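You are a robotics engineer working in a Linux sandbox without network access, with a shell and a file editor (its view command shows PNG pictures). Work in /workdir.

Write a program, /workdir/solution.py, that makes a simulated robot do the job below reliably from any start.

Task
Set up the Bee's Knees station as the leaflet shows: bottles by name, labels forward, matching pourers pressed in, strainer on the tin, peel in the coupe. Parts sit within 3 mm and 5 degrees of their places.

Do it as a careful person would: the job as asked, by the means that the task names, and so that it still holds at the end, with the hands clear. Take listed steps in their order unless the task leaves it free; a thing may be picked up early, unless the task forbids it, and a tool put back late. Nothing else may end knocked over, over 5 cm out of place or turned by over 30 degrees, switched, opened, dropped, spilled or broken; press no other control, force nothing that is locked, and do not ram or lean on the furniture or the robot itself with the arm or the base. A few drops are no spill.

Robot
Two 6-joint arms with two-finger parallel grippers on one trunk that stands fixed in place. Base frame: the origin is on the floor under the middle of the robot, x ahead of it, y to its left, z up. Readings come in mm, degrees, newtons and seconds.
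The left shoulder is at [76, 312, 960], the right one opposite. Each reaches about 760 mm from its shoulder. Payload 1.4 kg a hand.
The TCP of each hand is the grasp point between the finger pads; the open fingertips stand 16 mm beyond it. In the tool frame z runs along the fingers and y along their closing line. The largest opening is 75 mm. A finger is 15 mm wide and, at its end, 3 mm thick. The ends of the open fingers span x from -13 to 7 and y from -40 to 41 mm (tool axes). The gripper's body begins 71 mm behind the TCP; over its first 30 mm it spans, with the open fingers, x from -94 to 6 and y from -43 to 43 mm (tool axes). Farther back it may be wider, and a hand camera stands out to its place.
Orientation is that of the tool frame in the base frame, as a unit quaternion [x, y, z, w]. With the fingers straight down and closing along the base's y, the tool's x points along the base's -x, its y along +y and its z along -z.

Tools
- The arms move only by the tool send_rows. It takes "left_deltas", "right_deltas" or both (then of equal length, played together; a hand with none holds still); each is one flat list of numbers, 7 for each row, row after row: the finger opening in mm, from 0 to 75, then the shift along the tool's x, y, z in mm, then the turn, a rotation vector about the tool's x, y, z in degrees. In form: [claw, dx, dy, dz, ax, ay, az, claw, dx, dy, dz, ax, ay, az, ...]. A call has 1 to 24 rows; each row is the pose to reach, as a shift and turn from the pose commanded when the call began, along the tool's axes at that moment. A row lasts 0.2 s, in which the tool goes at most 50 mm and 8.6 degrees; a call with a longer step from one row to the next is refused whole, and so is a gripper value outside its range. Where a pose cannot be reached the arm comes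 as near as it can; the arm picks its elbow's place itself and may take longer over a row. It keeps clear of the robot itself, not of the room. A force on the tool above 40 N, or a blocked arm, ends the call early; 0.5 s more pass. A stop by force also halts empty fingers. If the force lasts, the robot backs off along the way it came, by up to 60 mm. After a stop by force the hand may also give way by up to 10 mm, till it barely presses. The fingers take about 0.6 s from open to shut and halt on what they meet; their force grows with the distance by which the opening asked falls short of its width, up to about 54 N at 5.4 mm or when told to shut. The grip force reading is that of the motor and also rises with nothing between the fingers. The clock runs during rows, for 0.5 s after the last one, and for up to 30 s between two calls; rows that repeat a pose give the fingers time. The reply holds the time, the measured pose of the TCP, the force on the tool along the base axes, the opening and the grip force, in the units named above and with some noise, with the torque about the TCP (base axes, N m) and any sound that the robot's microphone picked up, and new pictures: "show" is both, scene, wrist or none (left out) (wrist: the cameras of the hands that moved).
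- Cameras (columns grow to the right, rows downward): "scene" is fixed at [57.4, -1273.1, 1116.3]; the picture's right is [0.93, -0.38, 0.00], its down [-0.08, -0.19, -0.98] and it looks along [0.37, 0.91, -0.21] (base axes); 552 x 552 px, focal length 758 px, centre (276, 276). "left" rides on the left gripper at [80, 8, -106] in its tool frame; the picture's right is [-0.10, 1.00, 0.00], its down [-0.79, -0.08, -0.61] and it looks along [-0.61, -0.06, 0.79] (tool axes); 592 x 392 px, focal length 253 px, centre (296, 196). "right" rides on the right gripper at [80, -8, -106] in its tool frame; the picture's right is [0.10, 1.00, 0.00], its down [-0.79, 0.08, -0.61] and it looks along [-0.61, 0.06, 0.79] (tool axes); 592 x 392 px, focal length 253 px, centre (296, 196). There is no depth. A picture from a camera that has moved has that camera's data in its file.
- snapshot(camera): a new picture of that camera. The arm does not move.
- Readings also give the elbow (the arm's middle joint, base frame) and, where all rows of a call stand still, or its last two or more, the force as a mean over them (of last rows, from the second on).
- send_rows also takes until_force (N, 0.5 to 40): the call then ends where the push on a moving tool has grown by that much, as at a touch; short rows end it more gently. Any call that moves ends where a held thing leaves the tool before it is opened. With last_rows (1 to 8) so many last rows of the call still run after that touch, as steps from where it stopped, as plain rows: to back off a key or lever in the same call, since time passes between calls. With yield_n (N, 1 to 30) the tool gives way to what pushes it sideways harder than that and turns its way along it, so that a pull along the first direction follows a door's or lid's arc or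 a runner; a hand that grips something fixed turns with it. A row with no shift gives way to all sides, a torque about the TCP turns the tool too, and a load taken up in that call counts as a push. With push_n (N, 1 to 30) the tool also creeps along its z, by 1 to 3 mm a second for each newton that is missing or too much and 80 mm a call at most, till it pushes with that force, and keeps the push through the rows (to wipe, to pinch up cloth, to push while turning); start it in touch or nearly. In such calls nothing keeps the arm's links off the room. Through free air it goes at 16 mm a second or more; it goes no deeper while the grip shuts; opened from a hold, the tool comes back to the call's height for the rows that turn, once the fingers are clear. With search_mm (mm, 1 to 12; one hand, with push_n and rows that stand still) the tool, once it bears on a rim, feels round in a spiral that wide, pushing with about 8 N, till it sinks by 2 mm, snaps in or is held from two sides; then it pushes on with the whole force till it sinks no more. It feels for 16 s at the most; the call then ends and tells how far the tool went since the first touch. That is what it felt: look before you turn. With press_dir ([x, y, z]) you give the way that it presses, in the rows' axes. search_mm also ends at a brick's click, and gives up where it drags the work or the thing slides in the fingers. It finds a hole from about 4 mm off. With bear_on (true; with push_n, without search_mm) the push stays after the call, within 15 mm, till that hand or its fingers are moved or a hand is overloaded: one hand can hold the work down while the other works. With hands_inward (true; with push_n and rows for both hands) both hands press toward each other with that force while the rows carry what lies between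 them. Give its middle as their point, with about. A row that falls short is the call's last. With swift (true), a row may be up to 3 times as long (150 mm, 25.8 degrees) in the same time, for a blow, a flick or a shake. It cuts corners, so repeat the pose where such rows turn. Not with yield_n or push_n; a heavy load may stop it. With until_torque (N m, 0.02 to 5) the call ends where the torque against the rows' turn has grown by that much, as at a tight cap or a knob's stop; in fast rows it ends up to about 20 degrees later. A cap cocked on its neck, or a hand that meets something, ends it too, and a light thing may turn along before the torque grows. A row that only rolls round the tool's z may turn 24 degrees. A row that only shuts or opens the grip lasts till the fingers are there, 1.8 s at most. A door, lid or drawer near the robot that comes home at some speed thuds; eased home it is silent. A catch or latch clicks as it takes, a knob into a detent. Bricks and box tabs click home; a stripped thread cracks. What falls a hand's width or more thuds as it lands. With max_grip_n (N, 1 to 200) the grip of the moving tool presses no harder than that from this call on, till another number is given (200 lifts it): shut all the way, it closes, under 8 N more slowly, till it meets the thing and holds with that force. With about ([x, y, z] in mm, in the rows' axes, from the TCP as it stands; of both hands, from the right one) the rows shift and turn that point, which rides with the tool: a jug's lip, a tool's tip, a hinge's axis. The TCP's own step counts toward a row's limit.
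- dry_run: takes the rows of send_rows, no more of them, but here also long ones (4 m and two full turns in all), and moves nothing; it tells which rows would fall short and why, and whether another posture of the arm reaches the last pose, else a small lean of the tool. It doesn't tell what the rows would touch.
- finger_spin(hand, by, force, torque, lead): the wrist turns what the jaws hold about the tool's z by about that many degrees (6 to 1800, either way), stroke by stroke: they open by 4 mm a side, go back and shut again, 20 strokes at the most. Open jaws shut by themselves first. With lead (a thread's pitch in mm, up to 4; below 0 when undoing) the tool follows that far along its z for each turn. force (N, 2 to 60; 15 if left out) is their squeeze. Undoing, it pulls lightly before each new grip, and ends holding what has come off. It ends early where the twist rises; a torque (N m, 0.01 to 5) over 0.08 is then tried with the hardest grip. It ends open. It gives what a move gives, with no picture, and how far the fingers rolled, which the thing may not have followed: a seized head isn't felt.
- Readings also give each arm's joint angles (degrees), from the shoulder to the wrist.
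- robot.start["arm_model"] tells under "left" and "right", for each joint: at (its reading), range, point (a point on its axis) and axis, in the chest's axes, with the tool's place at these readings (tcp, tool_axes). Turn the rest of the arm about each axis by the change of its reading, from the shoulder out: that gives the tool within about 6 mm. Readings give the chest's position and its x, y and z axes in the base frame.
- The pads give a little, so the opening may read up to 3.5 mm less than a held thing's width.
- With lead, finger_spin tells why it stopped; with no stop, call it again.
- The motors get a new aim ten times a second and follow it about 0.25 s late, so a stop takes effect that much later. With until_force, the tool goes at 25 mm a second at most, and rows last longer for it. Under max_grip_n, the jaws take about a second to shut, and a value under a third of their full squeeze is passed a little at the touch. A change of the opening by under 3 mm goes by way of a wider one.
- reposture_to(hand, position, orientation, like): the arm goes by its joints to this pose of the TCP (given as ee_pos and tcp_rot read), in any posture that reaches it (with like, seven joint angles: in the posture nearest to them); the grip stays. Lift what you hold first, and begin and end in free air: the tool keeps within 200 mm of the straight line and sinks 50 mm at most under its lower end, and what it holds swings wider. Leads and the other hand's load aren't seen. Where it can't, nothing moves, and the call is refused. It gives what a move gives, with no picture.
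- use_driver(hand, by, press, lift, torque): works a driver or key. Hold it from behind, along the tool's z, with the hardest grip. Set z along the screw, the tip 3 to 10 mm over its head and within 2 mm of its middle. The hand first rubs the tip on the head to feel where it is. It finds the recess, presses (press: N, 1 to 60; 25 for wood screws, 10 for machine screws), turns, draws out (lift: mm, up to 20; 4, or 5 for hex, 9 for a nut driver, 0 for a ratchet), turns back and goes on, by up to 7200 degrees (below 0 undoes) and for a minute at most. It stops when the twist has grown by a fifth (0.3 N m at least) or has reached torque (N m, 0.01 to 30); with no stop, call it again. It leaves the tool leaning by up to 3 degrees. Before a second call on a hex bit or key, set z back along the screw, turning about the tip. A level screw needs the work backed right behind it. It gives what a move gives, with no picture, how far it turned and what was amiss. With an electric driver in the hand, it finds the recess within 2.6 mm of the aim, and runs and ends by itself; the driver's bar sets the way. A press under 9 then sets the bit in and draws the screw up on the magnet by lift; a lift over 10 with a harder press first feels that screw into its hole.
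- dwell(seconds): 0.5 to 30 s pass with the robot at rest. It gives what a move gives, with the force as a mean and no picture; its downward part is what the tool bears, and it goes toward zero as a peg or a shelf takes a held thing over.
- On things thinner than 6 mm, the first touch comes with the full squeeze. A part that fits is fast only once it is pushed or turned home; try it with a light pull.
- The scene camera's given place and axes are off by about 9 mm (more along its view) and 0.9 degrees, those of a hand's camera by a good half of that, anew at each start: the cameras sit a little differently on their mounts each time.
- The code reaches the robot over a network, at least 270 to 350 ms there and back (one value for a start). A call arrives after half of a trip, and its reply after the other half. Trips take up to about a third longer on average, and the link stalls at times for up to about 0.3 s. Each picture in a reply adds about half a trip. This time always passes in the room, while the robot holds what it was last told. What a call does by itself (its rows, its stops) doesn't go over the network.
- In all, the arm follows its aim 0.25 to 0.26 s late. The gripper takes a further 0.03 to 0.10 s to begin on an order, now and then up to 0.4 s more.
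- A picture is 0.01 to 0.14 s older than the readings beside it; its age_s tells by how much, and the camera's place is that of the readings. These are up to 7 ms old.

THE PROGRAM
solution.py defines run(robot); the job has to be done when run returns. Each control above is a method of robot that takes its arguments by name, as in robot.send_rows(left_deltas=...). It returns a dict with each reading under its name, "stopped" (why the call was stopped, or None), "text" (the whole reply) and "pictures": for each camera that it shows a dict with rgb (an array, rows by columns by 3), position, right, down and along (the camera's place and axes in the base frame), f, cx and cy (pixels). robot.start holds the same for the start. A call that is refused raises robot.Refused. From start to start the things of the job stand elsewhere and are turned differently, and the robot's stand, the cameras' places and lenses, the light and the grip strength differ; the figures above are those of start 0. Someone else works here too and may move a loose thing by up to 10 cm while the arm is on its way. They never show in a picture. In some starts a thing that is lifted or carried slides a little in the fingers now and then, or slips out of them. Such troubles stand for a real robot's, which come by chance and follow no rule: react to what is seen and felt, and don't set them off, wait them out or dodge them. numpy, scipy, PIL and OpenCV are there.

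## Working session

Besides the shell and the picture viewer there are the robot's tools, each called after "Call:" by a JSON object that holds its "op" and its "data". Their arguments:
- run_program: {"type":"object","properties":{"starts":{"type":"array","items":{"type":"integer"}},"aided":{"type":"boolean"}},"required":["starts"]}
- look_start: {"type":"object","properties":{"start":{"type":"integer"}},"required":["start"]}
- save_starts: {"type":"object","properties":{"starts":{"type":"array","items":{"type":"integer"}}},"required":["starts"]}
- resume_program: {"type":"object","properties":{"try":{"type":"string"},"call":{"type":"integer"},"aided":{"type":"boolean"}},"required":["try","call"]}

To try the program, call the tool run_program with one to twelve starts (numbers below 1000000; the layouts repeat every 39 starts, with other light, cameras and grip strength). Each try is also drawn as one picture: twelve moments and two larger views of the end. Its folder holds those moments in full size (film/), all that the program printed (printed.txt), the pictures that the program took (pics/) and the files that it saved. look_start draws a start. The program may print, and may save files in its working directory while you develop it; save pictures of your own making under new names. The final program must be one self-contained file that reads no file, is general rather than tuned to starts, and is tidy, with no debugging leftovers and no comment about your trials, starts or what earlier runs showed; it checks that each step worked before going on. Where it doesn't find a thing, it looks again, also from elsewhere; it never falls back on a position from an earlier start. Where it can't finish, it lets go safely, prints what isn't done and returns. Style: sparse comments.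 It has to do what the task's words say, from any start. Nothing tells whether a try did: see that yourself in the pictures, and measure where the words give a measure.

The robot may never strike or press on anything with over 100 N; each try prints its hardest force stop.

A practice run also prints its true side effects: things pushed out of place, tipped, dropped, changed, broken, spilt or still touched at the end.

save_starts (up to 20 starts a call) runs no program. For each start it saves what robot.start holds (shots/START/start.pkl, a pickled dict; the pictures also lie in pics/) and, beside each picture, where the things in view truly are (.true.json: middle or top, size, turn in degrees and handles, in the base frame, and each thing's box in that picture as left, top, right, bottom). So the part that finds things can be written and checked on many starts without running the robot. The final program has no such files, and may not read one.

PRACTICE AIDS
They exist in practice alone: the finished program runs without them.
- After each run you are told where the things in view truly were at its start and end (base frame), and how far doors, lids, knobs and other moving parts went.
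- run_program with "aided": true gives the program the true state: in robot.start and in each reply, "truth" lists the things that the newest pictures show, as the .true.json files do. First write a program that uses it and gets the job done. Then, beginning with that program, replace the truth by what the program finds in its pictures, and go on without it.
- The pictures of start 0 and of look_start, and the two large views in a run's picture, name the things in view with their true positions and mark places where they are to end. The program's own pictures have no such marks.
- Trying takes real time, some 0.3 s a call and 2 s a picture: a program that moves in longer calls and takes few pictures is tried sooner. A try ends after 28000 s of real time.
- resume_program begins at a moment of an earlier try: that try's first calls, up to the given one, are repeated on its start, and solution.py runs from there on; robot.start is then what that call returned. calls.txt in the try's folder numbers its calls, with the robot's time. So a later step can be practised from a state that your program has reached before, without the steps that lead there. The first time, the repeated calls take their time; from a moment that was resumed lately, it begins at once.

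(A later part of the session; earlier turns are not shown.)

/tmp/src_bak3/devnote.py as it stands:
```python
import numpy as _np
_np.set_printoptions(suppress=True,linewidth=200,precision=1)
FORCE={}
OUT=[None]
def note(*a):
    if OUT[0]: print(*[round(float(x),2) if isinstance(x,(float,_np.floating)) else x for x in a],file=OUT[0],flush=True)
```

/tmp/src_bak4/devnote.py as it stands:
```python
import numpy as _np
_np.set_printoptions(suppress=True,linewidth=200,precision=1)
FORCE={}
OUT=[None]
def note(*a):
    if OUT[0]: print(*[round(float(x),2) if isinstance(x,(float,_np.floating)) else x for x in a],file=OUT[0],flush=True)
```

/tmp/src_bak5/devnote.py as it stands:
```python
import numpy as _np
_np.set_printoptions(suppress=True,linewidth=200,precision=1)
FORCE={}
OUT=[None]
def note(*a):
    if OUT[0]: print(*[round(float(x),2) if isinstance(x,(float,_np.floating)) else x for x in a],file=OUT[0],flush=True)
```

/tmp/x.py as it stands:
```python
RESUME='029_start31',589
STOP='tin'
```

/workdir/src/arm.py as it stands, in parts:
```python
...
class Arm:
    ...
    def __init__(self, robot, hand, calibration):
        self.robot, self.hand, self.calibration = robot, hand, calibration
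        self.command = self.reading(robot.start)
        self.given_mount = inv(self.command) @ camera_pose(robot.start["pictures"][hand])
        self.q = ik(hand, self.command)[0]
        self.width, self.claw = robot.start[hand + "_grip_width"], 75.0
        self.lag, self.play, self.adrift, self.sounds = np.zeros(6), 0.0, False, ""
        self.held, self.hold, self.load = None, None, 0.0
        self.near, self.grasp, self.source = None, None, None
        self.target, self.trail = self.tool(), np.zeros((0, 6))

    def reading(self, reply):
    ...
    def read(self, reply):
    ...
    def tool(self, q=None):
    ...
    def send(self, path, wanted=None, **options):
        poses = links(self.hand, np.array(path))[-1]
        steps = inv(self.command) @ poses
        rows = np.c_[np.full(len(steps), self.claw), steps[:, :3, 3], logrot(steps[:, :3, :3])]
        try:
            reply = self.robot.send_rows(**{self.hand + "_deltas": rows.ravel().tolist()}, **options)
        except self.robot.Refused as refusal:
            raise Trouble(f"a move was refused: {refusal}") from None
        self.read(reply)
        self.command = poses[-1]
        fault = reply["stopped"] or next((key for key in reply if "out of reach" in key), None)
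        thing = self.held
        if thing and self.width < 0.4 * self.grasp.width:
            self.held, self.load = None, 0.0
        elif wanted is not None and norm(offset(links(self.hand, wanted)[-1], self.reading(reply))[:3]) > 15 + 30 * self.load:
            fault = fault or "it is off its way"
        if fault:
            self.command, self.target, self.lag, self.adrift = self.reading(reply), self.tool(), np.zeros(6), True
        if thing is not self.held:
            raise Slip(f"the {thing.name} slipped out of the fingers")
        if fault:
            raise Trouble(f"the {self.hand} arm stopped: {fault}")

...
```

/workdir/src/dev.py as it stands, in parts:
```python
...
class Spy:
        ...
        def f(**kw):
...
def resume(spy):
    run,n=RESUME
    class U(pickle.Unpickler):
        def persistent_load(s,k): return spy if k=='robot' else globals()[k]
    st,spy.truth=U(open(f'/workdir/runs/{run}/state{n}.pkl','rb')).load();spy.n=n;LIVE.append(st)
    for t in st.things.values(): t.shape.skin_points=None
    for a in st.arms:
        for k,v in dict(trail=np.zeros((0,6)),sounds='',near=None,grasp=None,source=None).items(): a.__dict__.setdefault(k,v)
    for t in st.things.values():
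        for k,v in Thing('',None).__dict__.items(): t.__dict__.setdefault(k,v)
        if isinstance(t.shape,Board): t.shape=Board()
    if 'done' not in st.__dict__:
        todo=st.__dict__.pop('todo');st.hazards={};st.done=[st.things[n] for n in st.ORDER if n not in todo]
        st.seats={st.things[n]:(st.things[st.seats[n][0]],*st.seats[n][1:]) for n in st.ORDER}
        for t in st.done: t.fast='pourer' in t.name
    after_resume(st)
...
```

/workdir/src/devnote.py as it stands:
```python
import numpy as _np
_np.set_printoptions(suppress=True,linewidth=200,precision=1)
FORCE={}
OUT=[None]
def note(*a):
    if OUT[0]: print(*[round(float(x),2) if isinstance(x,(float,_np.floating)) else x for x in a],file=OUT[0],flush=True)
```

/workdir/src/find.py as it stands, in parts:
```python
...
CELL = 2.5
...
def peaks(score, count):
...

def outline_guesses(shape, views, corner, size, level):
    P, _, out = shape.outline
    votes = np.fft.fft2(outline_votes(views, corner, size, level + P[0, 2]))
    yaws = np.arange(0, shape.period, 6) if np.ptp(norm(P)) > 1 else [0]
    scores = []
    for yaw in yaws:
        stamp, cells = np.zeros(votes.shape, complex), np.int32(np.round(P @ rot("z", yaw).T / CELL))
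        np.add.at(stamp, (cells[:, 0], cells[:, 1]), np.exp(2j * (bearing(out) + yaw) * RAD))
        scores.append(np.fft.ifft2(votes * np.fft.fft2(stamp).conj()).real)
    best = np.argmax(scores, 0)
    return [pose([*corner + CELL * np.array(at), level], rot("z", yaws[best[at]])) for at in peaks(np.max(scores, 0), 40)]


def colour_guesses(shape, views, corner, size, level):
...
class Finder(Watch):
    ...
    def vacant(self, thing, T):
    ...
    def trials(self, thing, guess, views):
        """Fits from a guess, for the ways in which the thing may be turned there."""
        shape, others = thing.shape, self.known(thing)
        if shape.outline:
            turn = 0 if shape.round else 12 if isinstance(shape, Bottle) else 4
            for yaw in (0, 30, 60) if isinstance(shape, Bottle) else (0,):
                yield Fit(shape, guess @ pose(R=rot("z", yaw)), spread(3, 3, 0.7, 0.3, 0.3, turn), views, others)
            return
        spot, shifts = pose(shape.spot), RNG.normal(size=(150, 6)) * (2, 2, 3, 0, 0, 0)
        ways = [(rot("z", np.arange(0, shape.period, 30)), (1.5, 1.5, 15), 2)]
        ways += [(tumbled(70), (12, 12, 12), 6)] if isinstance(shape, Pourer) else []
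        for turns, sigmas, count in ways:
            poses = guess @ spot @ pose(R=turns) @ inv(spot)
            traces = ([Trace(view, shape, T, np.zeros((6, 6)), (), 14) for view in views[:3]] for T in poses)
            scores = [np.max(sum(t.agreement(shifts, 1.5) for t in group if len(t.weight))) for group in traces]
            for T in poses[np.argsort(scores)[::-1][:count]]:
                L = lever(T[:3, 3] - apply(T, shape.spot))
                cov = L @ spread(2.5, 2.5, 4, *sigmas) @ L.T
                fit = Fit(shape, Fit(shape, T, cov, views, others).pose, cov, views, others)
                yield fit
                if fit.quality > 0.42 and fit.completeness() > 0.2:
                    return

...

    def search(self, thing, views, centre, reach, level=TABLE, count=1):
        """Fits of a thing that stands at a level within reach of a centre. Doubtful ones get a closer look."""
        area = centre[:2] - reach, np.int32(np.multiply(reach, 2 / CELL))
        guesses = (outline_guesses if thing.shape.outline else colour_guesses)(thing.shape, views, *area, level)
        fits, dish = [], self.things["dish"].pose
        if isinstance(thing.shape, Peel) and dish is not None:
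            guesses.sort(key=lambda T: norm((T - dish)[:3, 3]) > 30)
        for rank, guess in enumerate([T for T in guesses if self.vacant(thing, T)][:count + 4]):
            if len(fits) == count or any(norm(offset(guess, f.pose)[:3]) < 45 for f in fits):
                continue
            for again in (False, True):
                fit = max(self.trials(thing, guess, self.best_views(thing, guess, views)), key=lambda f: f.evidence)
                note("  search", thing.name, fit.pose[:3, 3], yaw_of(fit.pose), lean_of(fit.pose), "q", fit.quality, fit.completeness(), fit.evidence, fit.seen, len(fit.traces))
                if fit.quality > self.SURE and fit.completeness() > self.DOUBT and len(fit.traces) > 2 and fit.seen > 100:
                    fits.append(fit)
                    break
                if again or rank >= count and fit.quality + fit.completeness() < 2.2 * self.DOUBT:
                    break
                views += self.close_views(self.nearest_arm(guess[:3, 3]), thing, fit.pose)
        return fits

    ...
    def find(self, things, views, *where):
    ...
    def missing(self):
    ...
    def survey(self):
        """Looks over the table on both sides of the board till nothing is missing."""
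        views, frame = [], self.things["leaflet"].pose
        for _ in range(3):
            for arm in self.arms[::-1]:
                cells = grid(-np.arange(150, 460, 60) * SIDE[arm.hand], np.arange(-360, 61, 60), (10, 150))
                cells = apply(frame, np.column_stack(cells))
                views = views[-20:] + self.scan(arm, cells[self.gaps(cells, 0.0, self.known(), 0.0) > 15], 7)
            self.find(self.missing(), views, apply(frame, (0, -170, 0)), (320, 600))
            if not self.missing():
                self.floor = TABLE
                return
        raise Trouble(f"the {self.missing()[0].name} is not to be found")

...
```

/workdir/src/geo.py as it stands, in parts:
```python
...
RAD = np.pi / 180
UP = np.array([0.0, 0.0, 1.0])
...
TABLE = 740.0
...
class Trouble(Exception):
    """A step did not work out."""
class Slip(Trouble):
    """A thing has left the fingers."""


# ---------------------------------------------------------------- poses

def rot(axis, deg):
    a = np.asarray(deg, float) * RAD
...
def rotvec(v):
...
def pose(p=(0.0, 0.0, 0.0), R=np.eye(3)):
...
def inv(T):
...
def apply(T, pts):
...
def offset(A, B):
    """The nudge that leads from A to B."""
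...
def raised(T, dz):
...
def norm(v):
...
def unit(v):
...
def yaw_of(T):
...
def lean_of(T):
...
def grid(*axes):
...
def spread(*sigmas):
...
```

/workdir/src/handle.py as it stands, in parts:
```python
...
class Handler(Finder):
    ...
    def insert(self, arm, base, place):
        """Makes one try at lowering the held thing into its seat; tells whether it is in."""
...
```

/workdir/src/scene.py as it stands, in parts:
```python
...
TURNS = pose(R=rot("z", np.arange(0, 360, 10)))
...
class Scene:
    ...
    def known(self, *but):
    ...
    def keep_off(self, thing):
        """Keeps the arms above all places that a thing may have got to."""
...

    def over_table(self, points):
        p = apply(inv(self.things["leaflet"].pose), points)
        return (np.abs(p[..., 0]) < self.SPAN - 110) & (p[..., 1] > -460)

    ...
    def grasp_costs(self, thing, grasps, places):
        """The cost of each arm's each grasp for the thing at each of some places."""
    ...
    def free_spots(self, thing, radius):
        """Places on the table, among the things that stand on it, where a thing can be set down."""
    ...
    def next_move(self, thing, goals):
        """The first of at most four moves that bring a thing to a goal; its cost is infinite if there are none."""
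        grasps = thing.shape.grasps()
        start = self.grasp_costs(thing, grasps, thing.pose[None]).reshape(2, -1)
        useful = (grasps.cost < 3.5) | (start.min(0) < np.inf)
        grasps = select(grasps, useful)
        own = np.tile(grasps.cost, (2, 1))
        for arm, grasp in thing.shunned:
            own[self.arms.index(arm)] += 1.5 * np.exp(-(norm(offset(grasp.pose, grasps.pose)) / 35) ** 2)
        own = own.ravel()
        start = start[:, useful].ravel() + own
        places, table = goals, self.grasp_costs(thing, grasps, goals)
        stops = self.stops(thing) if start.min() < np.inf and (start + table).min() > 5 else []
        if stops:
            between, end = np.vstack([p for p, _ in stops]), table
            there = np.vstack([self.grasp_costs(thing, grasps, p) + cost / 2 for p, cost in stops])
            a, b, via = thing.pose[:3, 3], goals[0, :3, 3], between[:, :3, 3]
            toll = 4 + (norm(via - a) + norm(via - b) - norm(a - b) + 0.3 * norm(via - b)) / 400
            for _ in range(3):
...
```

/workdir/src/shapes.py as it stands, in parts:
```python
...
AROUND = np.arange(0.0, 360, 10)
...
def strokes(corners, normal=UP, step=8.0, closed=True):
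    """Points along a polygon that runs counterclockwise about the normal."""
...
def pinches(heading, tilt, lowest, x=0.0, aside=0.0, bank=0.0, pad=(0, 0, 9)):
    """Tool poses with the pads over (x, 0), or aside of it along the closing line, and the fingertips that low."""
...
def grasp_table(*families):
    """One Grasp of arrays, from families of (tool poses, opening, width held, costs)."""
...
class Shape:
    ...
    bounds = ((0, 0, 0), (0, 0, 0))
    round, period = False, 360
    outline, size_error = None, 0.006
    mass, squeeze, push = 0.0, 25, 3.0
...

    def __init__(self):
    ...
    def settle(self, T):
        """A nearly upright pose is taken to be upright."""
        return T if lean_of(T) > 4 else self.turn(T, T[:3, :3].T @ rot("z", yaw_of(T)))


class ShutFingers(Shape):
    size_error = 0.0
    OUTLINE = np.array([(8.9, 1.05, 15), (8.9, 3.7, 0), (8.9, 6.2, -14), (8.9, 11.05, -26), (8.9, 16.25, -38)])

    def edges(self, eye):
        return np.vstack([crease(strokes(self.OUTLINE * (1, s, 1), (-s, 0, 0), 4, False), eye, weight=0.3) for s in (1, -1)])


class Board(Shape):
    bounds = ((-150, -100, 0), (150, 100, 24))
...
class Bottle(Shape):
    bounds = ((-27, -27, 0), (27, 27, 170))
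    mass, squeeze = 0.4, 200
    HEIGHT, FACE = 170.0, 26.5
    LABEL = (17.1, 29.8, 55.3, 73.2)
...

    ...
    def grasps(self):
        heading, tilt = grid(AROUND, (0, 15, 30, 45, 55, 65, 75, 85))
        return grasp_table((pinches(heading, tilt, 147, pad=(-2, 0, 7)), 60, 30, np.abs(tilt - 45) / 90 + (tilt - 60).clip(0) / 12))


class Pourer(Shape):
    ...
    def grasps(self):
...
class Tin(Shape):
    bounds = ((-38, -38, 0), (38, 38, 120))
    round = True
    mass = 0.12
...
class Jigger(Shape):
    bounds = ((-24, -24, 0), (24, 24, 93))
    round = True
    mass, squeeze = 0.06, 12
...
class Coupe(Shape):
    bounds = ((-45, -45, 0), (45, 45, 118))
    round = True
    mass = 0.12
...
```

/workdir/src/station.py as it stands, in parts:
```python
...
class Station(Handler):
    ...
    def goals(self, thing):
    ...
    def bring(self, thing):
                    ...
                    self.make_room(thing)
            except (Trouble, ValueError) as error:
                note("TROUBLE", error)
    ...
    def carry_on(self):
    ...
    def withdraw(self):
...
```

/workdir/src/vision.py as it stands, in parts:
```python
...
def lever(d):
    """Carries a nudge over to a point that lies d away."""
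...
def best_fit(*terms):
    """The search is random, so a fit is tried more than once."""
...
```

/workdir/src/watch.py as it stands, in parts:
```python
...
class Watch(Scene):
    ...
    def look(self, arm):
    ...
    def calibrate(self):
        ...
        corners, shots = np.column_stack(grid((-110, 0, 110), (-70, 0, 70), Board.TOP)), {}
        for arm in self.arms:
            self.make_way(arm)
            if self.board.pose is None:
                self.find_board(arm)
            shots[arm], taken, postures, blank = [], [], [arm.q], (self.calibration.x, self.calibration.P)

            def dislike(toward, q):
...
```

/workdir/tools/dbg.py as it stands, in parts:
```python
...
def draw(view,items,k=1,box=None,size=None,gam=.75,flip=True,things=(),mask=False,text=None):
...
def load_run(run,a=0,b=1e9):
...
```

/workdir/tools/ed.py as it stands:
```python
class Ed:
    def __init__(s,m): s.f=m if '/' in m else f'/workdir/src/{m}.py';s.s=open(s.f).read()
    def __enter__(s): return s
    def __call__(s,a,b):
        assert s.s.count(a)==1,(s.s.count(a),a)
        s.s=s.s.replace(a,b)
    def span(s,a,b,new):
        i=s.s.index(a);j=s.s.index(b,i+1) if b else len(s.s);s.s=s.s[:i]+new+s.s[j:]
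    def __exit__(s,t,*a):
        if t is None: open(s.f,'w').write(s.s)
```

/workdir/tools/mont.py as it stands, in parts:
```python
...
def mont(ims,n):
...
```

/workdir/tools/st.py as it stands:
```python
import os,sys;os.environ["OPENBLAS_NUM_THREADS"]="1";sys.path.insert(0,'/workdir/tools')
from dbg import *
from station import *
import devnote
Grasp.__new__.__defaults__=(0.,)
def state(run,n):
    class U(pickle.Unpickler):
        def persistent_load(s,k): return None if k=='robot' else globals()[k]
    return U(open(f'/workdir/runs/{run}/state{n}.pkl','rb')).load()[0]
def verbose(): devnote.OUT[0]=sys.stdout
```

View /workdir/v/a.png

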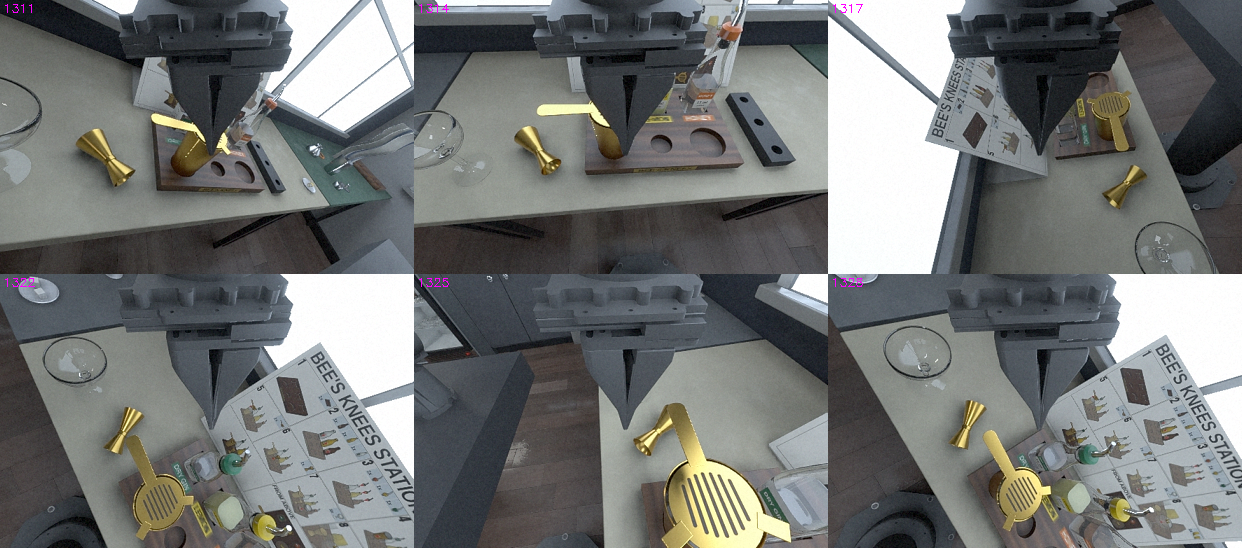

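```bash
cd /workdir; cat > /tmp/e1.py <<'EOF'
import sys;sys.path.insert(0,'/workdir/tools')
from ed import Ed
with Ed('geo') as e:
    e('''    """A thing has left the fingers."""
''','''    """A thing has left the fingers."""


class Lost(Trouble):
    """A thing is nowhere on the table."""
''')
with Ed('shapes') as e:
    e('''    round, period = False, 360
    outline, size_error''','''    round, topples, period = False, False, 360
    outline, size_error''')
    e('''        return T if lean_of(T) > 4 else self.turn(T, T[:3, :3].T @ rot("z", yaw_of(T)))
''','''        return T if lean_of(T) > 4 else self.turn(T, T[:3, :3].T @ rot("z", yaw_of(T)))

    def stances(self):
        """The poses in which the shape can rest over the origin, each with its outline and that outline's period."""
        yield np.eye(4), self.outline, self.period
        if self.topples:
            r, z = np.array(self.PROFILE).T[:2]
            slope = np.arctan2(r - r[0], z)[z > z[-1] / 3].max()
            T = pose([-self.middle[2], 0, r[0] * np.cos(slope)], rot("y", 90 - slope / RAD))
            side = np.c_[z - self.middle[2], -r, np.full(len(r), apply(T, self.middle)[2])]
            yield T, strokes(np.vstack([side, side[::-1] * (1, -1, 1)])), 360
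''')
    e('''    mass, squeeze = 0.4, 200
''','''    topples, mass, squeeze = True, 0.4, 200
''')
    e('''(38, 38, 120))
    round = True''','''(38, 38, 120))
    round = topples = True''')
    e('''(24, 24, 93))
    round = True''','''(24, 24, 93))
    round = topples = True''')
    e('''(45, 45, 118))
    round = True''','''(45, 45, 118))
    round = topples = True''')
    e('''        return grasp_table((pinches(heading, tilt, 147, pad=(-2, 0, 7)), 60, 30, np.abs(tilt - 45) / 90 + (tilt - 60).clip(0) / 12))
''','''        neck = pinches(heading, tilt, 147, pad=(-2, 0, 7)), 60, 30, np.abs(tilt - 45) / 90 + (tilt - 60).clip(0) / 12
        return grasp_table(neck, (pinches(*grid(AROUND[::9], (60, 66, 72, 78)), 55), 72, 52, 9))
''')
with Ed('find') as e:
    e('''def outline_guesses(shape, views, corner, size, level):
    P, _, out = shape.outline
''','''def outline_guesses(stance, views, corner, size, level):
    rest, (P, _, out), period = stance
''')
    e('np.arange(0, shape.period, 6) if','np.arange(0, period, 6) if')
    e('''    best = np.argmax(scores, 0)
    return [pose([*corner + CELL * np.array(at), level], rot("z", yaws[best[at]])) for at in peaks(np.max(scores, 0), 40)]
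''','''    best, tops = np.argmax(scores, 0), peaks(np.max(scores, 0), 40)
    return [pose([*corner + CELL * np.array(at), level], rot("z", yaws[best[at]])) @ rest for at in tops]
''')
    e('''        if shape.outline:
            turn = 0 if shape.round else 12 if isinstance(shape, Bottle) else 4
''','''        if lean_of(guess) > 45:
            middle = apply(guess, shape.middle)
            for T in pose(middle) @ TURNS[::18] @ pose(-middle) @ guess:
                L = lever(T[:3, 3] - middle)
                yield best_fit(shape, T, L @ spread(6, 6, 0.7, 0.3, 0.3, 6) @ L.T, views, others)
            return
        if shape.outline:
            turn = 0 if shape.round else 12 if isinstance(shape, Bottle) else 4
''')
    e.span('    def search(self','            if len(fits) == count or','''    def guesses(self, thing, *where):
        """Lists of likely poses, best first: one for each way in which the thing can rest."""
        dish = self.things["dish"].pose
        for stance in thing.shape.stances():
            poses = outline_guesses(stance, *where) if thing.shape.outline else colour_guesses(thing.shape, *where)
            if isinstance(thing.shape, Peel) and dish is not None:
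                poses.sort(key=lambda T: norm((T - dish)[:3, 3]) > 30)
            yield [T for T in poses if self.vacant(thing, T)]

    def search(self, thing, views, centre, reach, level=TABLE, count=1):
        """Fits of a thing that rests at a level within reach of a centre. Doubtful ones get a closer look."""
        lists, fits = self.guesses(thing, views, centre[:2] - reach, np.int32(np.multiply(reach, 2 / CELL)), level), []
        for rank, guess in (pair for poses in lists for pair in enumerate(poses[:count + 4])):
''')
    e('''            if len(fits) == count or any(norm(offset(guess, f.pose)[:3]) < 45 for f in fits):
                continue
''','''            if len(fits) == count:
                break
            if any(norm(offset(guess, f.pose)[:3]) < 45 for f in fits):
                continue
''')
    e('raise Trouble(f"the {self.missing()[0].name} is not to be found")','raise Lost(f"the {self.missing()[0].name} is not to be found")')
with Ed('arm') as e:
    e('self.near, self.grasp, self.source = None, None, None','self.near, self.grasp, self.source, self.dropped = None, None, None, None')
    e('self.held, self.load = None, 0.0\n        elif','self.held, self.dropped, self.load = None, thing, 0.0\n        elif')
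with Ed('scene') as e:
    e('''    def over_table(self''','''    def let_fall(self, thing):
        """Supposes a thing that has left the fingers to be on what was under it, or anywhere near."""
        skin, drops = apply(thing.pose, thing.shape.skin()), np.arange(0, 500, 2.0)
        gaps = self.gaps(skin - drops[:, None, None] * UP, 0.0, self.known(thing), TABLE).min(1)
        thing.pose = raised(thing.pose, -drops[np.argmax(gaps < 0)])
        self.keep_off(thing)

    def over_table(self''')
    e('''        start = self.grasp_costs(thing, grasps, thing.pose[None]).reshape(2, -1)
''','''        twist = thing.shape.mass * norm((thing.pose @ grasps.pose)[:, :2, 3] - thing.middle()[:2])
        start = self.grasp_costs(thing, grasps, thing.pose[None]).reshape(2, -1) + (twist - 6).clip(0)
''')
with Ed('station') as e:
    e('''        for arm in self.arms:
            if arm.held:
                thing, arm.grasp''','''        for arm in self.arms:
            if arm.dropped:
                self.let_fall(arm.dropped)
                arm.dropped = None
            if arm.held:
                thing, arm.grasp''')
    e('''            except (Trouble, ValueError) as error:''','''            except Lost:
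                raise
            except (Trouble, ValueError) as error:''')
with Ed('dev') as e:
    e("source=None).items()","source=None,dropped=None).items()")
EOF
python /tmp/e1.py
cat > /tmp/t1.py <<'EOF'
import sys;sys.path.insert(0,'/workdir/tools')
from st import *
import time
verbose()
ims=[]
for run,n,name,a,b,c in (('035_start16',729,'tin',785,803,(600,-300,0)),('035_start19',1261,'jigger',1311,1328,(400,300,0))):
    s=state(run,n);V,calls=load_run(run,a,b);t=s.things[name]
    del calls
    s.close_views=lambda *a:[];s.nearest_arm=lambda p:None
    t.pose=None;t0=time.time()
    s.find([t],V,np.array(c,float),(190,190),TABLE)
    print(name,t.middle(),lean_of(t.pose),time.time()-t0)
    ims+=[draw(v,[(t.shape,t.pose)],box='auto',size=300) for v in V[:4]]
    t0=time.time();m=s.next_move(t,s.goals(t));print(m.arm.hand,m.grasp.pose[:3,3],lean_of(m.grasp.pose),lean_of(t.pose@m.grasp.pose),m.place[:3,3],lean_of(m.place),m.cost,time.time()-t0)
    pickle.dump(t.pose,open(f'/tmp/lying_{name}.pkl','wb'))
cv2.imwrite('/workdir/v/a.png',mont(ims,4))
EOF
python /tmp/t1.py
```

```text
  search tin [ 725.33 -284.35  739.89] 0.0 0.05 q 0.06 0.03 17.97 289.0 4
  search tin [ 726.32 -285.92  739.73] 0.0 0.15 q 0.05 0.03 18.63 299.0 4
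  search tin [ 600.19 -230.45  739.92] -0.0 0.09 q 0.07 0.07 19.7 354.7 4
  search tin [ 658.84 -348.08  739.89] 0.0 0.25 q 0.05 0.04 16.73 378.2 4
  search tin [ 657.63 -370.62  739.85] 0.0 0.22 q 0.06 0.05 19.1 381.2 4
  search tin [ 412.57 -317.26  739.59] -0.0 0.1 q 0.07 0.06 17.94 257.2 4
  search tin [ 656.68 -298.68  768.33] -95.03 85.02 q 0.53 0.35 170.05 385.2 4
tin [ 651.39 -358.22  773.53] 85.02290508305501 0.8329184055328369
 plan tin cost 2.12 2.09 0.03
right [-35.48   7.25 121.38] 124.88714829686899 111.65022139012832 [460.67  42.77 750.  ] 0.0 2.1227468302622574 0.1844654083251953
  search jigger [405.51 181.19 740.35] 0.0 0.14 q 0.09 0.08 12.4 230.4 4
  search jigger [407.84 178.32 739.66] 0.0 0.15 q 0.08 0.08 13.66 218.0 4
  search jigger [400.  487.5 740. ] 0.0 0.0 q 0.0 0.0 0.0 0.0 0
  search jigger [513.69 487.57 739.93] -0.0 0.01 q 0.07 0.05 0.57 17.6 1
  search jigger [394.17 269.85 739.82] 0.0 0.31 q 0.09 0.08 16.12 261.4 4
  search jigger [301.39 126.17 739.71] 0.0 0.16 q 0.11 0.08 13.94 213.2 4
  search jigger [378.8  228.15 759.64] 38.93 87.98 q 0.44 0.3 113.14 334.4 4
jigger [414.9  257.43 761.28] 87.9792863788507 0.6454157829284668
 plan jigger cost inf inf 1.11
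left [-2.   0.  96.5] 180.0 92.0207136211493 [412.41  17.   750.  ] 0.0 inf 0.10208797454833984
```

View /workdir/v/a.png

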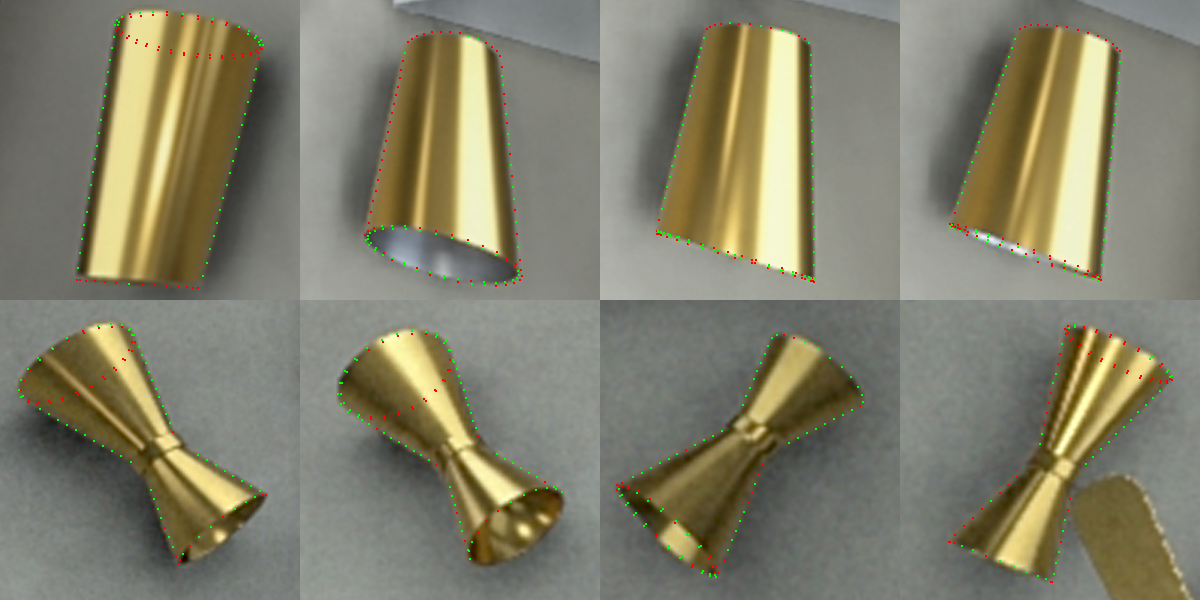

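```bash
cd /workdir; cat > /tmp/e2.py <<'EOF'
import sys;sys.path.insert(0,'/workdir/tools')
from ed import Ed
with Ed('shapes') as e:
    e('''def grasp_table(''','''def from_side(headings, z):
    """Tool poses that take a shape round its axis at a height, as suits one that lies."""
    return pinches(*grid(headings, np.r_[-110:-69:10, 60:111:10]), z - 9.5)


def grasp_table(''')
    e('(pinches(*grid(AROUND[::9], (60, 66, 72, 78)), 55), 72, 52, 9)','(from_side(AROUND[::9], 64), 72, 52, 9)')
    e('58), 75, 69, 1.5))','58), 75, 69, 1.5), (from_side(AROUND, 45), 75, 64, 4))')
    e('''        return grasp_table((pinches(heading, tilt, 80, pad=(-2, 0, 6)), 70, 46, np.abs(tilt - 25) / 90))
''','''        rim = pinches(heading, tilt, 80, pad=(-2, 0, 6)), 70, 46, np.abs(tilt - 25) / 90
        return grasp_table(rim, (from_side(AROUND, 40), 50, 21, 4))
''')
    e('''        return grasp_table((pinches(heading, tilt, 105, aside=42.5 * side, pad=(-5, 0, 3)), 24, 4, np.abs(tilt - 15) / 60))
''','''        rim = pinches(heading, tilt, 105, aside=42.5 * side, pad=(-5, 0, 3)), 24, 4, np.abs(tilt - 15) / 60
        return grasp_table(rim, (from_side(AROUND, 40), 36, 9, 4))
''')
with Ed('scene') as e:
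    e('''            if lean_of(thing.pose) > 20:
                level = rotvec(unit(np.cross(UP, thing.pose[:3, 2])) * (90 - lean_of(thing.pose))) @ thing.pose[:3, :3]
                lying = pose(shape.half[1] * UP, level) @ pose(-shape.half[2] * UP)
                groups = [(T @ TURNS[::2] @ lying, 0.0) for T in self.free_spots(thing, shape.half[2])[:6]]
''','''        if lean_of(thing.pose) > 20 and (shape.topples or isinstance(shape, Pourer)):
            level = rotvec(unit(np.cross(UP, thing.pose[:3, 2])) * (90 - lean_of(thing.pose))) @ thing.pose[:3, :3]
            lying = pose(shape.half[1] * UP, level) @ pose(-shape.half[2] * UP)
            groups = [(T @ TURNS[::2] @ lying, 0.0) for T in self.free_spots(thing, shape.half[2])[:6]]
''')
EOF
python /tmp/e2.py; sed -i 's/    del calls/    print([[(t["centre"],t.get("tilt")) for k,t in v.truth.items() if NAMES.get(k)==name] for v in V]);del calls/' /tmp/t1.py; python /tmp/t1.py | grep -v search; grep -n "slipped" -B6 runs/035_start16/notes.txt | head -30 | cut -c1-170; sed -n '762,770p' runs/035_start16/calls.txt | cut -c1-150; grep -n "slipped" -B6 runs/035_start19/notes.txt | head -10 | cut -c1-170; sed -n '1288,1296p' runs/035_start19/calls.txt | cut -c1-150
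```

```text
[[([662.0, -354.0, 773.0], 85)], [([662.0, -354.0, 773.0], 85)], [([662.0, -354.0, 773.0], 85)], [([662.0, -354.0, 773.0], 85)], [([662.0, -354.0, 773.0], 85)], [([662.0, -354.0, 773.0], 85)]]
tin [ 651.39 -358.22  773.53] 85.02290508305501 0.80560302734375
 plan tin cost 2.12 2.09 0.03
right [-35.48   7.25 121.38] 124.88714829686899 111.65022139012832 [460.67  42.77 750.  ] 0.0 2.1227468302622574 0.217637300491333
[[([411.0, 259.0, 762.0], 88)], [([411.0, 259.0, 762.0], 88)], [([411.0, 259.0, 762.0], 88)], [([411.0, 259.0, 762.0], 88)], [([411.0, 259.0, 762.0], 88)], [([411.0, 259.0, 762.0], 88)]]
jigger [414.9  257.43 761.28] 87.9792863788507 0.7019526958465576
 plan jigger cost 13.72 5.46 8.26
left [-8.73 -1.54 41.74] 100.00000000000001 167.25921463407352 [529.59 230.96 764.  ] 90.0 13.71978271732676 0.9902942180633545
753-   step [ 659.9 -341.4  893.4] miss [ 1.8  1.   2.7  0.  -0.2  0.2] lag [ 0.1 -0.4 -0.5  0.2 -0.1 -0.2] push 0.0 [2.8, -0.3, -2.8]
754-766  look right board 0.0 0.0 0.0 [0. 0. 0. 0. 0. 0.]
755-  refit tin 60.2 0.47 0.38 [-1.   1.8 -0.9  0.2  0.  -0. ] far 1.02
756-  slid [ 1.4 -1.3  1.1 -0.2  0.   0. ]
757-  route right 24 4
758-  REPLY 767 stopped in row 12 (right hand): the held thing left the tool; the commanded pose is now the measured one {'stopped in row 12 (right hand)': 'the held thin
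759:TROUBLE the tin slipped out of the fingers
762 1367.6 s send_rows
763 1368.8 s send_rows
764 1370.2 s send_rows
765 1371.5 s dwell
766 1371.8 s snapshot
767 1375.4 s send_rows
768 1376.5 s reposture_to
769 1378.5 s send_rows
770 1382.0 s send_rows
1212-  refit jigger 59.8 0.07 0.06 [0.  0.3 0.1 0.  0.  0. ] far 3.87
1213-  FAR 0.15 0.12 [ 3.8 -3.   3.8 -0.3 -0.3 -0. ]
1214-TROUBLE the jigger is not where it was
1215-SET DOWN jigger [382.3 236.9 740. ]
1216-  route left 24 4
1217-  REPLY 1294 stopped in row 1 (left hand): the held thing left the tool; the commanded pose is now the measured one {'stopped in row 1 (left hand)': 'the held thing 
1218:TROUBLE the jigger slipped out of the fingers
1288 2325.3 s send_rows
1289 2326.3 s send_rows
1290 2327.6 s send_rows
1291 2328.9 s send_rows
1292 2330.3 s dwell
1293 2330.6 s snapshot
1294 2332.2 s send_rows
1295 2333.4 s reposture_to
1296 2335.6 s send_rows
```

```bash
cd /workdir; python tools/vw.py 035_start19 jigger 1 1281 1293; sed -n 1195,1216p runs/035_start19/notes.txt | cut -c1-160; python - <<'EOF'
import glob,re,numpy as np
for f in sorted(glob.glob('/workdir/runs/03[1-5]_*/notes.txt')):
    cur=None
    for l in open(f):
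        m=re.search(r'MOVE (\w+ ?\w*) (left|right)',l)
        if m: cur=m[1];k=0
        m=re.search(r'slid \[(.*)\]',l)
        if m:
            k+=1
            v=np.array(m[1].split(),float)
            if np.linalg.norm(v)>6.5: print(f.split('/')[-2],cur,k,v)
        if 'slipped out' in l: print(f.split('/')[-2],cur,k,l.strip())
EOF
```

```text
1276  look left board 122.6 0.68 2.0 [-0.8 -1.   0.1 -0.   0.  -0.1]
  refit jigger 83.6 0.71 0.63 [-0.1 -1.1  0.4 -0.1  0.   0. ] far 1.0
   step [356.9 226.3 879.5] miss [-1.4 -1.  -2.3 -0.1  0.2 -0.1] lag [-0.1  0.1  0.2 -0.2 -0.   0.1] push 0.0 [0.7, 0.6, 1.1]
   step [361.3 224.7 862.1] miss [-0.2  0.4 -0.1  0.1  0.2  0.1] lag [-0.1  0.1  0.1 -0.1  0.   0.1] push 0.0 [-0.1, 0.5, 1.2]
1280  look left board 116.6 0.68 0.33 [ 0.1 -0.1  0.1 -0.  -0.   0. ]
  refit jigger 83.6 0.75 0.71 [ 0.1  0.9 -0.1  0.1  0.1 -0. ] far 1.0
   step [364.4 224.3 850.4] miss [ 0.3  0.8 -0.4  0.2  0.1  0.1] lag [-0.1  0.2  0.1 -0.   0.1  0.1] push 0.0 [2.1, 0.2, 1.5]
   step [366.1 223.7 843.6] miss [ 0.9  0.1 -0.1  0.1  0.1  0. ] lag [-0.1  0.4 -0.1  0.1  0.1  0.1] push 0.0 [0.6, -1.1, 0.8]
   step [367.3 223.3 838.8] miss [ 1.3 -1.   1.4 -0.2 -0.4 -0.2] lag [-0.1  0.3 -0.1 -0.1  0.   0.1] push 0.0 [-4.3, 1.1, -0.3]
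   step [367.3 223.3 838.8] miss [ 1.  -0.4  1.4 -0.2 -0.4 -0.1] lag [-0.1  0.1 -0.1 -0.2  0.   0. ] push 0.0 [-0.8, 1.3, 0.6]
   step [367.3 223.3 838.8] miss [-2.   0.2  0.4  0.   0.3 -0.1] lag [-0.1 -0.  -0.   0.  -0.1 -0. ] push 0.0 [0.8, 0.3, 0.5]
   step [367.3 223.3 838.8] miss [-1.   0.1  0.7 -0.   0.3  0. ] lag [-0.1 -0.1 -0.1  0.3 -0.1  0. ] push 0.0 [1.9, -1.1, -0.8]
 gripped 45.8 46.0
   step [367.3 223.3 844.8] miss [ 1.6  0.5  0.8  0.1 -0.1  0.2] lag [-0.  -0.1 -0.2  0.4 -0.   0.1] push 0.0 [-4.1, 1.3, -1.8]
   step [367.3 223.3 854.8] miss [ 1.6  0.3  1.6 -0.  -0.5  0.2] lag [ 0.  -0.2 -0.2  0.3  0.   0.1] push 0.0 [0.5, -0.6, -3.7]
   step [367.3 223.3 870.8] miss [-0.2  0.4  0.3 -0.1 -0.1  0.2] lag [ 0.1 -0.3 -0.1  0.2  0.1  0.2] push 0.0 [-0.9, 1.2, -2.7]
1293  look left board 111.9 0.69 0.74 [ 0.2  0.2 -0.1 -0.   0.   0.1]
  refit jigger 59.8 0.07 0.06 [0.  0.3 0.1 0.  0.  0. ] far 3.87
  FAR 0.15 0.12 [ 3.8 -3.   3.8 -0.3 -0.3 -0. ]
TROUBLE the jigger is not where it was
SET DOWN jigger [382.3 236.9 740. ]
  route left 24 4
031_start15 strainer 0 TROUBLE the strainer slipped out of the fingers
031_start25 strainer 0 TROUBLE the strainer slipped out of the fingers
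031_start31 strainer 0 TROUBLE the strainer slipped out of the fingers
032_start15 strainer 2 [ 6.1  1.2  2.  -0.2  0.9  0.1]
032_start30 honey bottle 1 [-3.8  4.4  1.8 -2.1 -2.   0.8]
032_start30 strainer 1 TROUBLE the strainer slipped out of the fingers
033_start13 lemon bottle 2 [0.5 1.  6.1 1.4 0.5 4.4]
033_start13 lemon bottle 3 [1.9 0.9 6.8 1.4 0.8 4.2]
033_start14 gin bottle 1 [-6.5 -3.6 -4.   2.2 -1.7 -1.9]
033_start20 lemon bottle 2 [-3.   6.5  1.1 -0.1  0.3  1.5]
033_start20 honey bottle 1 [ 4.   5.3 -0.7 -2.4  1.3  0.1]
033_start20 strainer 1 [-0.6 -0.2  5.9 -0.1  4.6  0.2]
033_start20 strainer 2 [ 3.3 -0.   6.1 -0.8  5.9  0.5]
033_start20 strainer 1 [ 5.4 -0.3  5.   0.  -0.9  0.6]
033_start20 strainer 2 [ 6.7 -1.7  3.2  0.1  0.7 -0.3]
033_start20 peel 2 [ 3.1  0.8 -6.6  0.2  2.6  1.3]
033_start20 peel 3 [ 3.3  1.3 -5.7  0.1  1.4  1. ]
033_start23 honey bottle 1 [-0.8 -1.4 -0.1 -6.2 -0.7 -1.2]
033_start7 gin bottle 1 [ 0.5 -5.8 -1.5  5.9  0.1  1.4]
034_start32 gin bottle 1 [-0.5  8.7 -1.6 -3.7 -0.9  2.2]
034_start33 honey bottle 0 TROUBLE the honey bottle slipped out of the fingers
034_start34 lemon bottle 2 [ 0.5 -1.6  5.6  0.1  0.3  4.2]
034_start34 lemon bottle 3 [-0.  -2.2  6.3  0.4  0.5  4.8]
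034_start36 honey bottle 0 TROUBLE the honey bottle slipped out of the fingers
035_start0 honey bottle 0 TROUBLE the honey bottle slipped out of the fingers
035_start0 coupe 1 [-4.1  1.3  1.4 -1.1 -6.3 -0. ]
035_start0 coupe 2 [-3.2  2.9  1.5 -1.5 -5.7 -0. ]
035_start10 yellow pourer 1 [-3.5  3.3  1.4 -4.4 -2.7  5.7]
035_start10 yellow pourer 2 [-3.9  2.4  0.6 -4.7 -1.8  5.9]
035_start10 orange pourer 2 [ 4.8  0.5 -4.1  1.5 -1.6 -0. ]
035_start16 tin 1 TROUBLE the tin slipped out of the fingers
035_start18 strainer 1 TROUBLE the strainer slipped out of the fingers
035_start19 tin 3 [ 0.1 -1.3  6.7 -1.4 -0.6 -0.1]
035_start19 tin 4 [-0.5 -1.1  7.  -1.1 -0.4 -0.1]
035_start19 jigger 0 TROUBLE the jigger slipped out of the fingers
```

View /workdir/v/a.png

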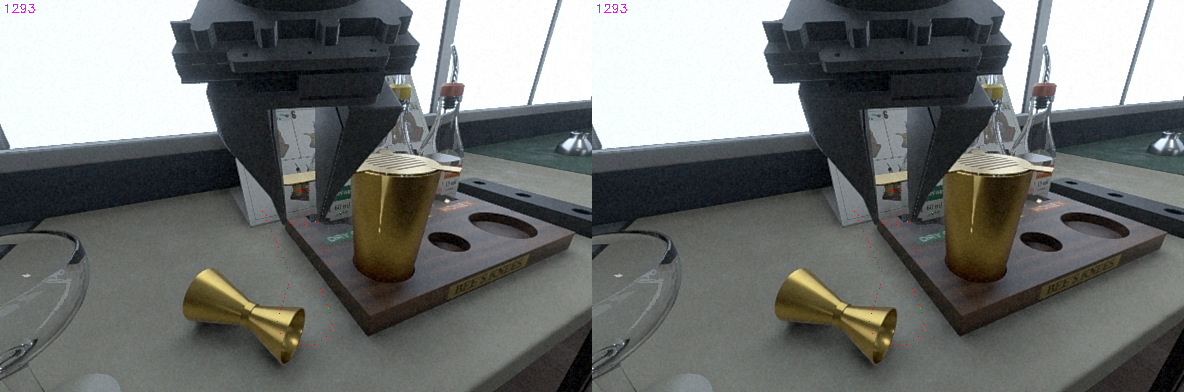

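```bash
cd /workdir; cat > /tmp/mk.py <<'EOF'
import sys;sys.path.insert(0,'/workdir/tools')
from dbg import *
cases=[]
for run,n,v,name,i,clock,stop in (('035_start16',729,766,'tin',1,1375.4,'strainer'),('035_start19',1261,1293,'jigger',0,2332.2,'coupe')):
    D=pickle.load(open(f'/workdir/runs/{run}/log.pkl','rb'))[0];d=[d for d in D if d['n']==v][0]
    cases.append(dict(state=(run,n),name=name,i=i,clock=clock,stop=stop,hold=(inv(d['tools'][i])@d['est'][name]).tolist()));del D
open('/tmp/x.py','w').write(f'CASES={cases!r}\nRESUME=1\n'+'''
_resume=resume
def resume(spy):
    global RESUME,CASE,STOP
    CASE=min(CASES,key=lambda c:abs(c['clock']-spy.start['clock']));RESUME=CASE['state'];STOP=CASE['stop'];_resume(spy)
def after_resume(st):
    spy=st.arms[0].robot
    for a in st.arms:
        a.read(spy.start);a.command=a.reading(spy.start);a.target=a.tool();a.lag=np.zeros(6);a.trail=np.zeros((0,6));a.claw=0.
    a,t=st.arms[CASE['i']],st.things[CASE['name']]
    t.pose=a.tool()@np.array(CASE['hold']);a.dropped=t;a.adrift=True
    st.carry_on();st.withdraw()
''')
EOF
python /tmp/mk.py; python tools/build.py dev /tmp/x.py
```

```text
2323 lines
```

Call:
{"op": "resume_program", "data": {"try": "035_start16", "call": 767, "aided": true}}

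```text
start 16: the program ran to its end; ended at 1727 s after 204 calls; force stops 0; side effects: none; picture: runs/036_start16/film.png
truly, at the start (base frame, mm): station board middle [514.0, -53.0, 752.0], turned -93.0 degrees; gin service bottle middle [608.0, 249.0, 825.0], turned -62.0 degrees; lemon service bottle middle [707.0, 367.0, 825.0], turned -35.0 degrees; honey service bottle middle [453.0, 150.0, 825.0], turned -1.0 degrees; gold shaking tin middle [682.0, -373.0, 800.0], turned 17.0 degrees; gold strainer middle [542.0, -384.0, 746.0], turned 93.0 degrees; gold jigger middle [404.0, 271.0, 786.0], turned 92.0 degrees; service coupe middle [533.0, 383.0, 799.0], turned -100.0 degrees; lemon peel curl middle [402.0, -467.0, 752.0], turned -71.0 degrees; green pourer middle [472.0, -262.0, 788.0], turned -87.0 degrees; yellow pourer middle [402.0, -266.0, 788.0], turned -87.0 degrees; orange pourer middle [542.0, -257.0, 788.0], turned -87.0 degrees; peel dish middle [404.0, -467.0, 744.0], turned -91.0 degrees; pourer holder middle [472.0, -262.0, 752.0], turned -87.0 degrees; cobbler cap middle [430.0, -780.0, 752.0], turned -90.0 degrees
truly, at the end (base frame, mm): station board middle [514.0, -53.0, 752.0], turned -93.0 degrees; gin service bottle middle [575.0, 39.0, 834.0], turned -93.0 degrees; lemon service bottle middle [570.0, -57.0, 834.0], turned -93.0 degrees; honey service bottle middle [564.0, -151.0, 834.0], turned -93.0 degrees; gold shaking tin middle [469.0, 45.0, 809.0], turned 103.0 degrees; gold strainer middle [542.0, -384.0, 746.0], turned 93.0 degrees; gold jigger middle [404.0, 271.0, 786.0], turned 92.0 degrees; service coupe middle [533.0, 383.0, 799.0], turned -100.0 degrees; lemon peel curl middle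 [402.0, -467.0, 752.0], turned -71.0 degrees; green pourer middle [575.0, 40.0, 943.0], turned -93.0 degrees; yellow pourer middle [570.0, -56.0, 943.0], turned -92.0 degrees; orange pourer middle [564.0, -150.0, 943.0], turned -93.0 degrees; station leaflet middle [734.0, -49.0, 873.0], turned -90.0 degrees; pourer holder middle [471.0, -262.0, 752.0], turned -87.0 degrees; peel dish middle [404.0, -467.0, 744.0], turned -91.0 degrees
ror('stop')
                                  ^^^^^^^^^^^^^^^^^^^^^^^^^
SystemError: stop

real 265 cpu 13 calls 933 pics 37
```

Call:
{"op": "resume_program", "data": {"try": "035_start19", "call": 1294, "aided": true}}

```text
start 19: the program ran to its end; ended at 2641 s after 178 calls; force stops 0; side effects: none; picture: runs/037_start19/film.png
truly, at the start (base frame, mm): station board middle [458.0, 17.0, 752.0], turned -91.0 degrees; gin service bottle middle [591.0, 279.0, 825.0], turned -9.0 degrees; lemon service bottle middle [582.0, 377.0, 825.0], turned -44.0 degrees; honey service bottle middle [466.0, 267.0, 825.0], turned -90.0 degrees; gold shaking tin middle [646.0, -331.0, 800.0], turned 131.0 degrees; gold strainer middle [395.0, -311.0, 746.0], turned 0.0 degrees; gold jigger middle [368.0, 223.0, 786.0], turned 35.0 degrees; service coupe middle [391.0, 384.0, 799.0], turned -107.0 degrees; green pourer middle [450.0, -209.0, 788.0], turned -90.0 degrees; yellow pourer middle [334.0, -196.0, 782.0], turned 13.0 degrees; orange pourer middle [583.0, -232.0, 754.0], turned 54.0 degrees; pourer holder middle [450.0, -210.0, 752.0], turned -90.0 degrees; station leaflet middle [684.0, 0.0, 873.0], turned -90.0 degrees; peel dish middle [382.0, -449.0, 744.0], turned -107.0 degrees
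truly, at the end (base frame, mm): station board middle [458.0, 17.0, 752.0], turned -91.0 degrees; gin service bottle middle [517.0, 111.0, 834.0], turned -92.0 degrees; lemon service bottle middle [514.0, 15.0, 834.0], turned -92.0 degrees; honey service bottle middle [511.0, -80.0, 834.0], turned -92.0 degrees; gold shaking tin middle [411.0, 113.0, 809.0], turned 171.0 degrees; gold strainer middle [411.0, 150.0, 865.0], turned 89.0 degrees; gold jigger middle [408.0, 19.0, 795.0], turned 7.0 degrees; service coupe middle [391.0, 384.0, 799.0], turned -107.0 degrees; lemon peel curl middle [380.0, -449.0, 752.0], turned -87.0 degrees; green pourer middle [517.0, 112.0, 943.0], turned -92.0 degrees; yellow pourer middle [514.0, 16.0, 943.0], turned -92.0 degrees; orange pourer middle [511.0, -79.0, 943.0], turned -90.0 degrees; pourer holder middle [447.0, -209.0, 752.0], turned -90.0 degrees; station leaflet middle [684.0, 0.0, 873.0], turned -90.0 degrees; peel dish middle [382.0, -449.0, 744.0], turned -107.0 degrees; cobbler cap middle [380.0, -730.0, 752.0], turned -90.0 degrees
ror('stop')
                                  ^^^^^^^^^^^^^^^^^^^^^^^^^
SystemError: stop

real 216 cpu 14 calls 1439 pics 31
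```

```bash
cd /workdir; for r in 036_start16 037_start19; do grep -v "step\|look\|route\|pin \|doubt" runs/$r/notes.txt | cut -c1-130 | grep -v "refit.*far [01]\.[09]"; done
```

```text
CHECKPOINT 729 tin
  refit tin 230.4 0.03 0.02 [ 2.2 -0.1 -0.3 -0.7 -1.1 -0. ] far 2.45
  FAR 0.07 0.06 [ 9.   7.1 -1.9  0.3  2.1  0. ]
REFIND the tin is not where it was
  search tin [ 449.9 -377.1  740.1] -0.0 0.04 q 0.04 0.03 6.84 186.2 3
  search tin [ 449.4 -374.6  740.2] 0.0 0.03 q 0.05 0.04 12.31 278.2 4
  search tin [ 724.5 -291.9  740.5] -0.0 0.33 q 0.05 0.04 15.41 323.3 4
  search tin [ 456.9 -307.7  740. ] -0.0 0.07 q 0.04 0.02 10.18 301.7 4
  search tin [ 652.7 -369.1  741.1] 0.0 0.57 q 0.06 0.04 23.27 359.4 4
  search tin [ 579.9 -350.1  739.9] -0.0 0.08 q 0.07 0.06 20.27 306.3 4
  search tin [ 633.3 -296.9  767.5] -98.4 85.28 q 0.22 0.08 61.74 386.2 4
  search tin [ 648.5 -299.   767.3] -95.08 84.95 q 0.26 0.11 65.27 369.3 4
  search tin [ 656.1 -298.9  768. ] -95.03 84.99 q 0.46 0.29 140.15 370.6 4
  refound tin [ 20.5  37.4  28.2  68.7  68.8 -78.6]
 in place? tin [-191.4  401.1   36.5  -84.4    6.5    0. ]
 plan tin cost 2.06 2.03 0.03
MOVE tin right [-35.5   7.2 121.4] 124.89 to [460.7  42.8 750. ] -13.02
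TROUBLE the right hand is held up
 in place? tin [-192.5  400.3   36.8  -84.7    5.7    0. ]
 plan tin cost 3.03 2.99 0.04
MOVE tin right [-6.2 -5.2 72.7] 115.0 to [460.7  42.8 750. ] -13.02
  refit tin 80.1 0.45 0.01 [ 1.4  0.2  1.5 -0.2  0.   0.2] far 1.16
 gripped 68.9 69.0
  slid [-0.4  0.6  0.2  0.2  0.2  0. ]
  slid [-5.1 -4.2 -1.7 -1.1  3.3  0. ]
  slid [-4.1 -4.7 -1.  -1.   3.8  0. ]
 down 0.18
 in place? tin [-1.  -0.7  0.8 -0.   0.  -0. ]
CHECKPOINT 933 strainer
CRASH [('run', 2301), ('resume', 2315), ('resume', 2296), ('after_resume', 2322), ('carry_on', 2207), ('bring', 2268)] SystemError
END 933
CHECKPOINT 1261 jigger
REFIND the jigger is not where it was
  search jigger [513.7 406.3 740. ] -0.0 0.03 q 0.06 0.04 2.71 76.8 2
  search jigger [515.8 402.2 740.5] 0.0 0.06 q 0.05 0.04 6.89 240.8 3
  search jigger [388.7 176.1 739.3] 0.0 0.13 q 0.12 0.11 23.35 245.6 4
  search jigger [449.  206.8 739.6] -0.0 0.07 q 0.09 0.08 15.24 232.2 4
  search jigger [393.3 260.4 739.6] 0.0 0.14 q 0.11 0.09 21.52 286.4 4
  search jigger [337.  349.9 740.1] -0.0 0.05 q 0.08 0.05 13.25 280.4 4
  search jigger [378.5 228.8 760.3] 38.93 87.91 q 0.47 0.34 116.92 315.8 4
  refound jigger [  2.9   7.3  22.  -30.2  84.6  30.3]
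 in place? jigger [  -2.1 -240.9   35.5   55.2  -68.7   -0. ]
 plan jigger cost 13.78 5.56 8.22
MOVE jigger left [-8.7 -1.5 41.7] 100.0 to [529.5 230.9 764. ] -171.07
 gripped 23.3 21.0
  slid [ 1.4  1.1 -3.2  0.7  0.4  0.6]
  refit jigger 26.6 0.4 0.37 [-0.8  0.9 -0.1 -0.1 -0.   0.1] far 1.2
 down 2.93
 in place? jigger [-112.3 -262.7   35.2   87.3   14.    -0. ]
 plan jigger cost 2.34 2.22 0.13
MOVE jigger left [-6.  -1.1 96.4] 125.0 to [412.4  17.  750. ] 18.61
 gripped 45.6 46.0
  slid [ 1.3  0.4 -1.1  0.4  0.   0.2]
  slid [ 0.6  0.3 -0.7  0.2  0.9  0.2]
 down -1.3
 in place? jigger [ 0.6 -1.   1.2  0.  -0.  -0. ]
CHECKPOINT 1439 coupe
CRASH [('run', 2301), ('resume', 2315), ('resume', 2296), ('after_resume', 2322), ('carry_on', 2207), ('bring', 2268)] SystemError
END 1439
```

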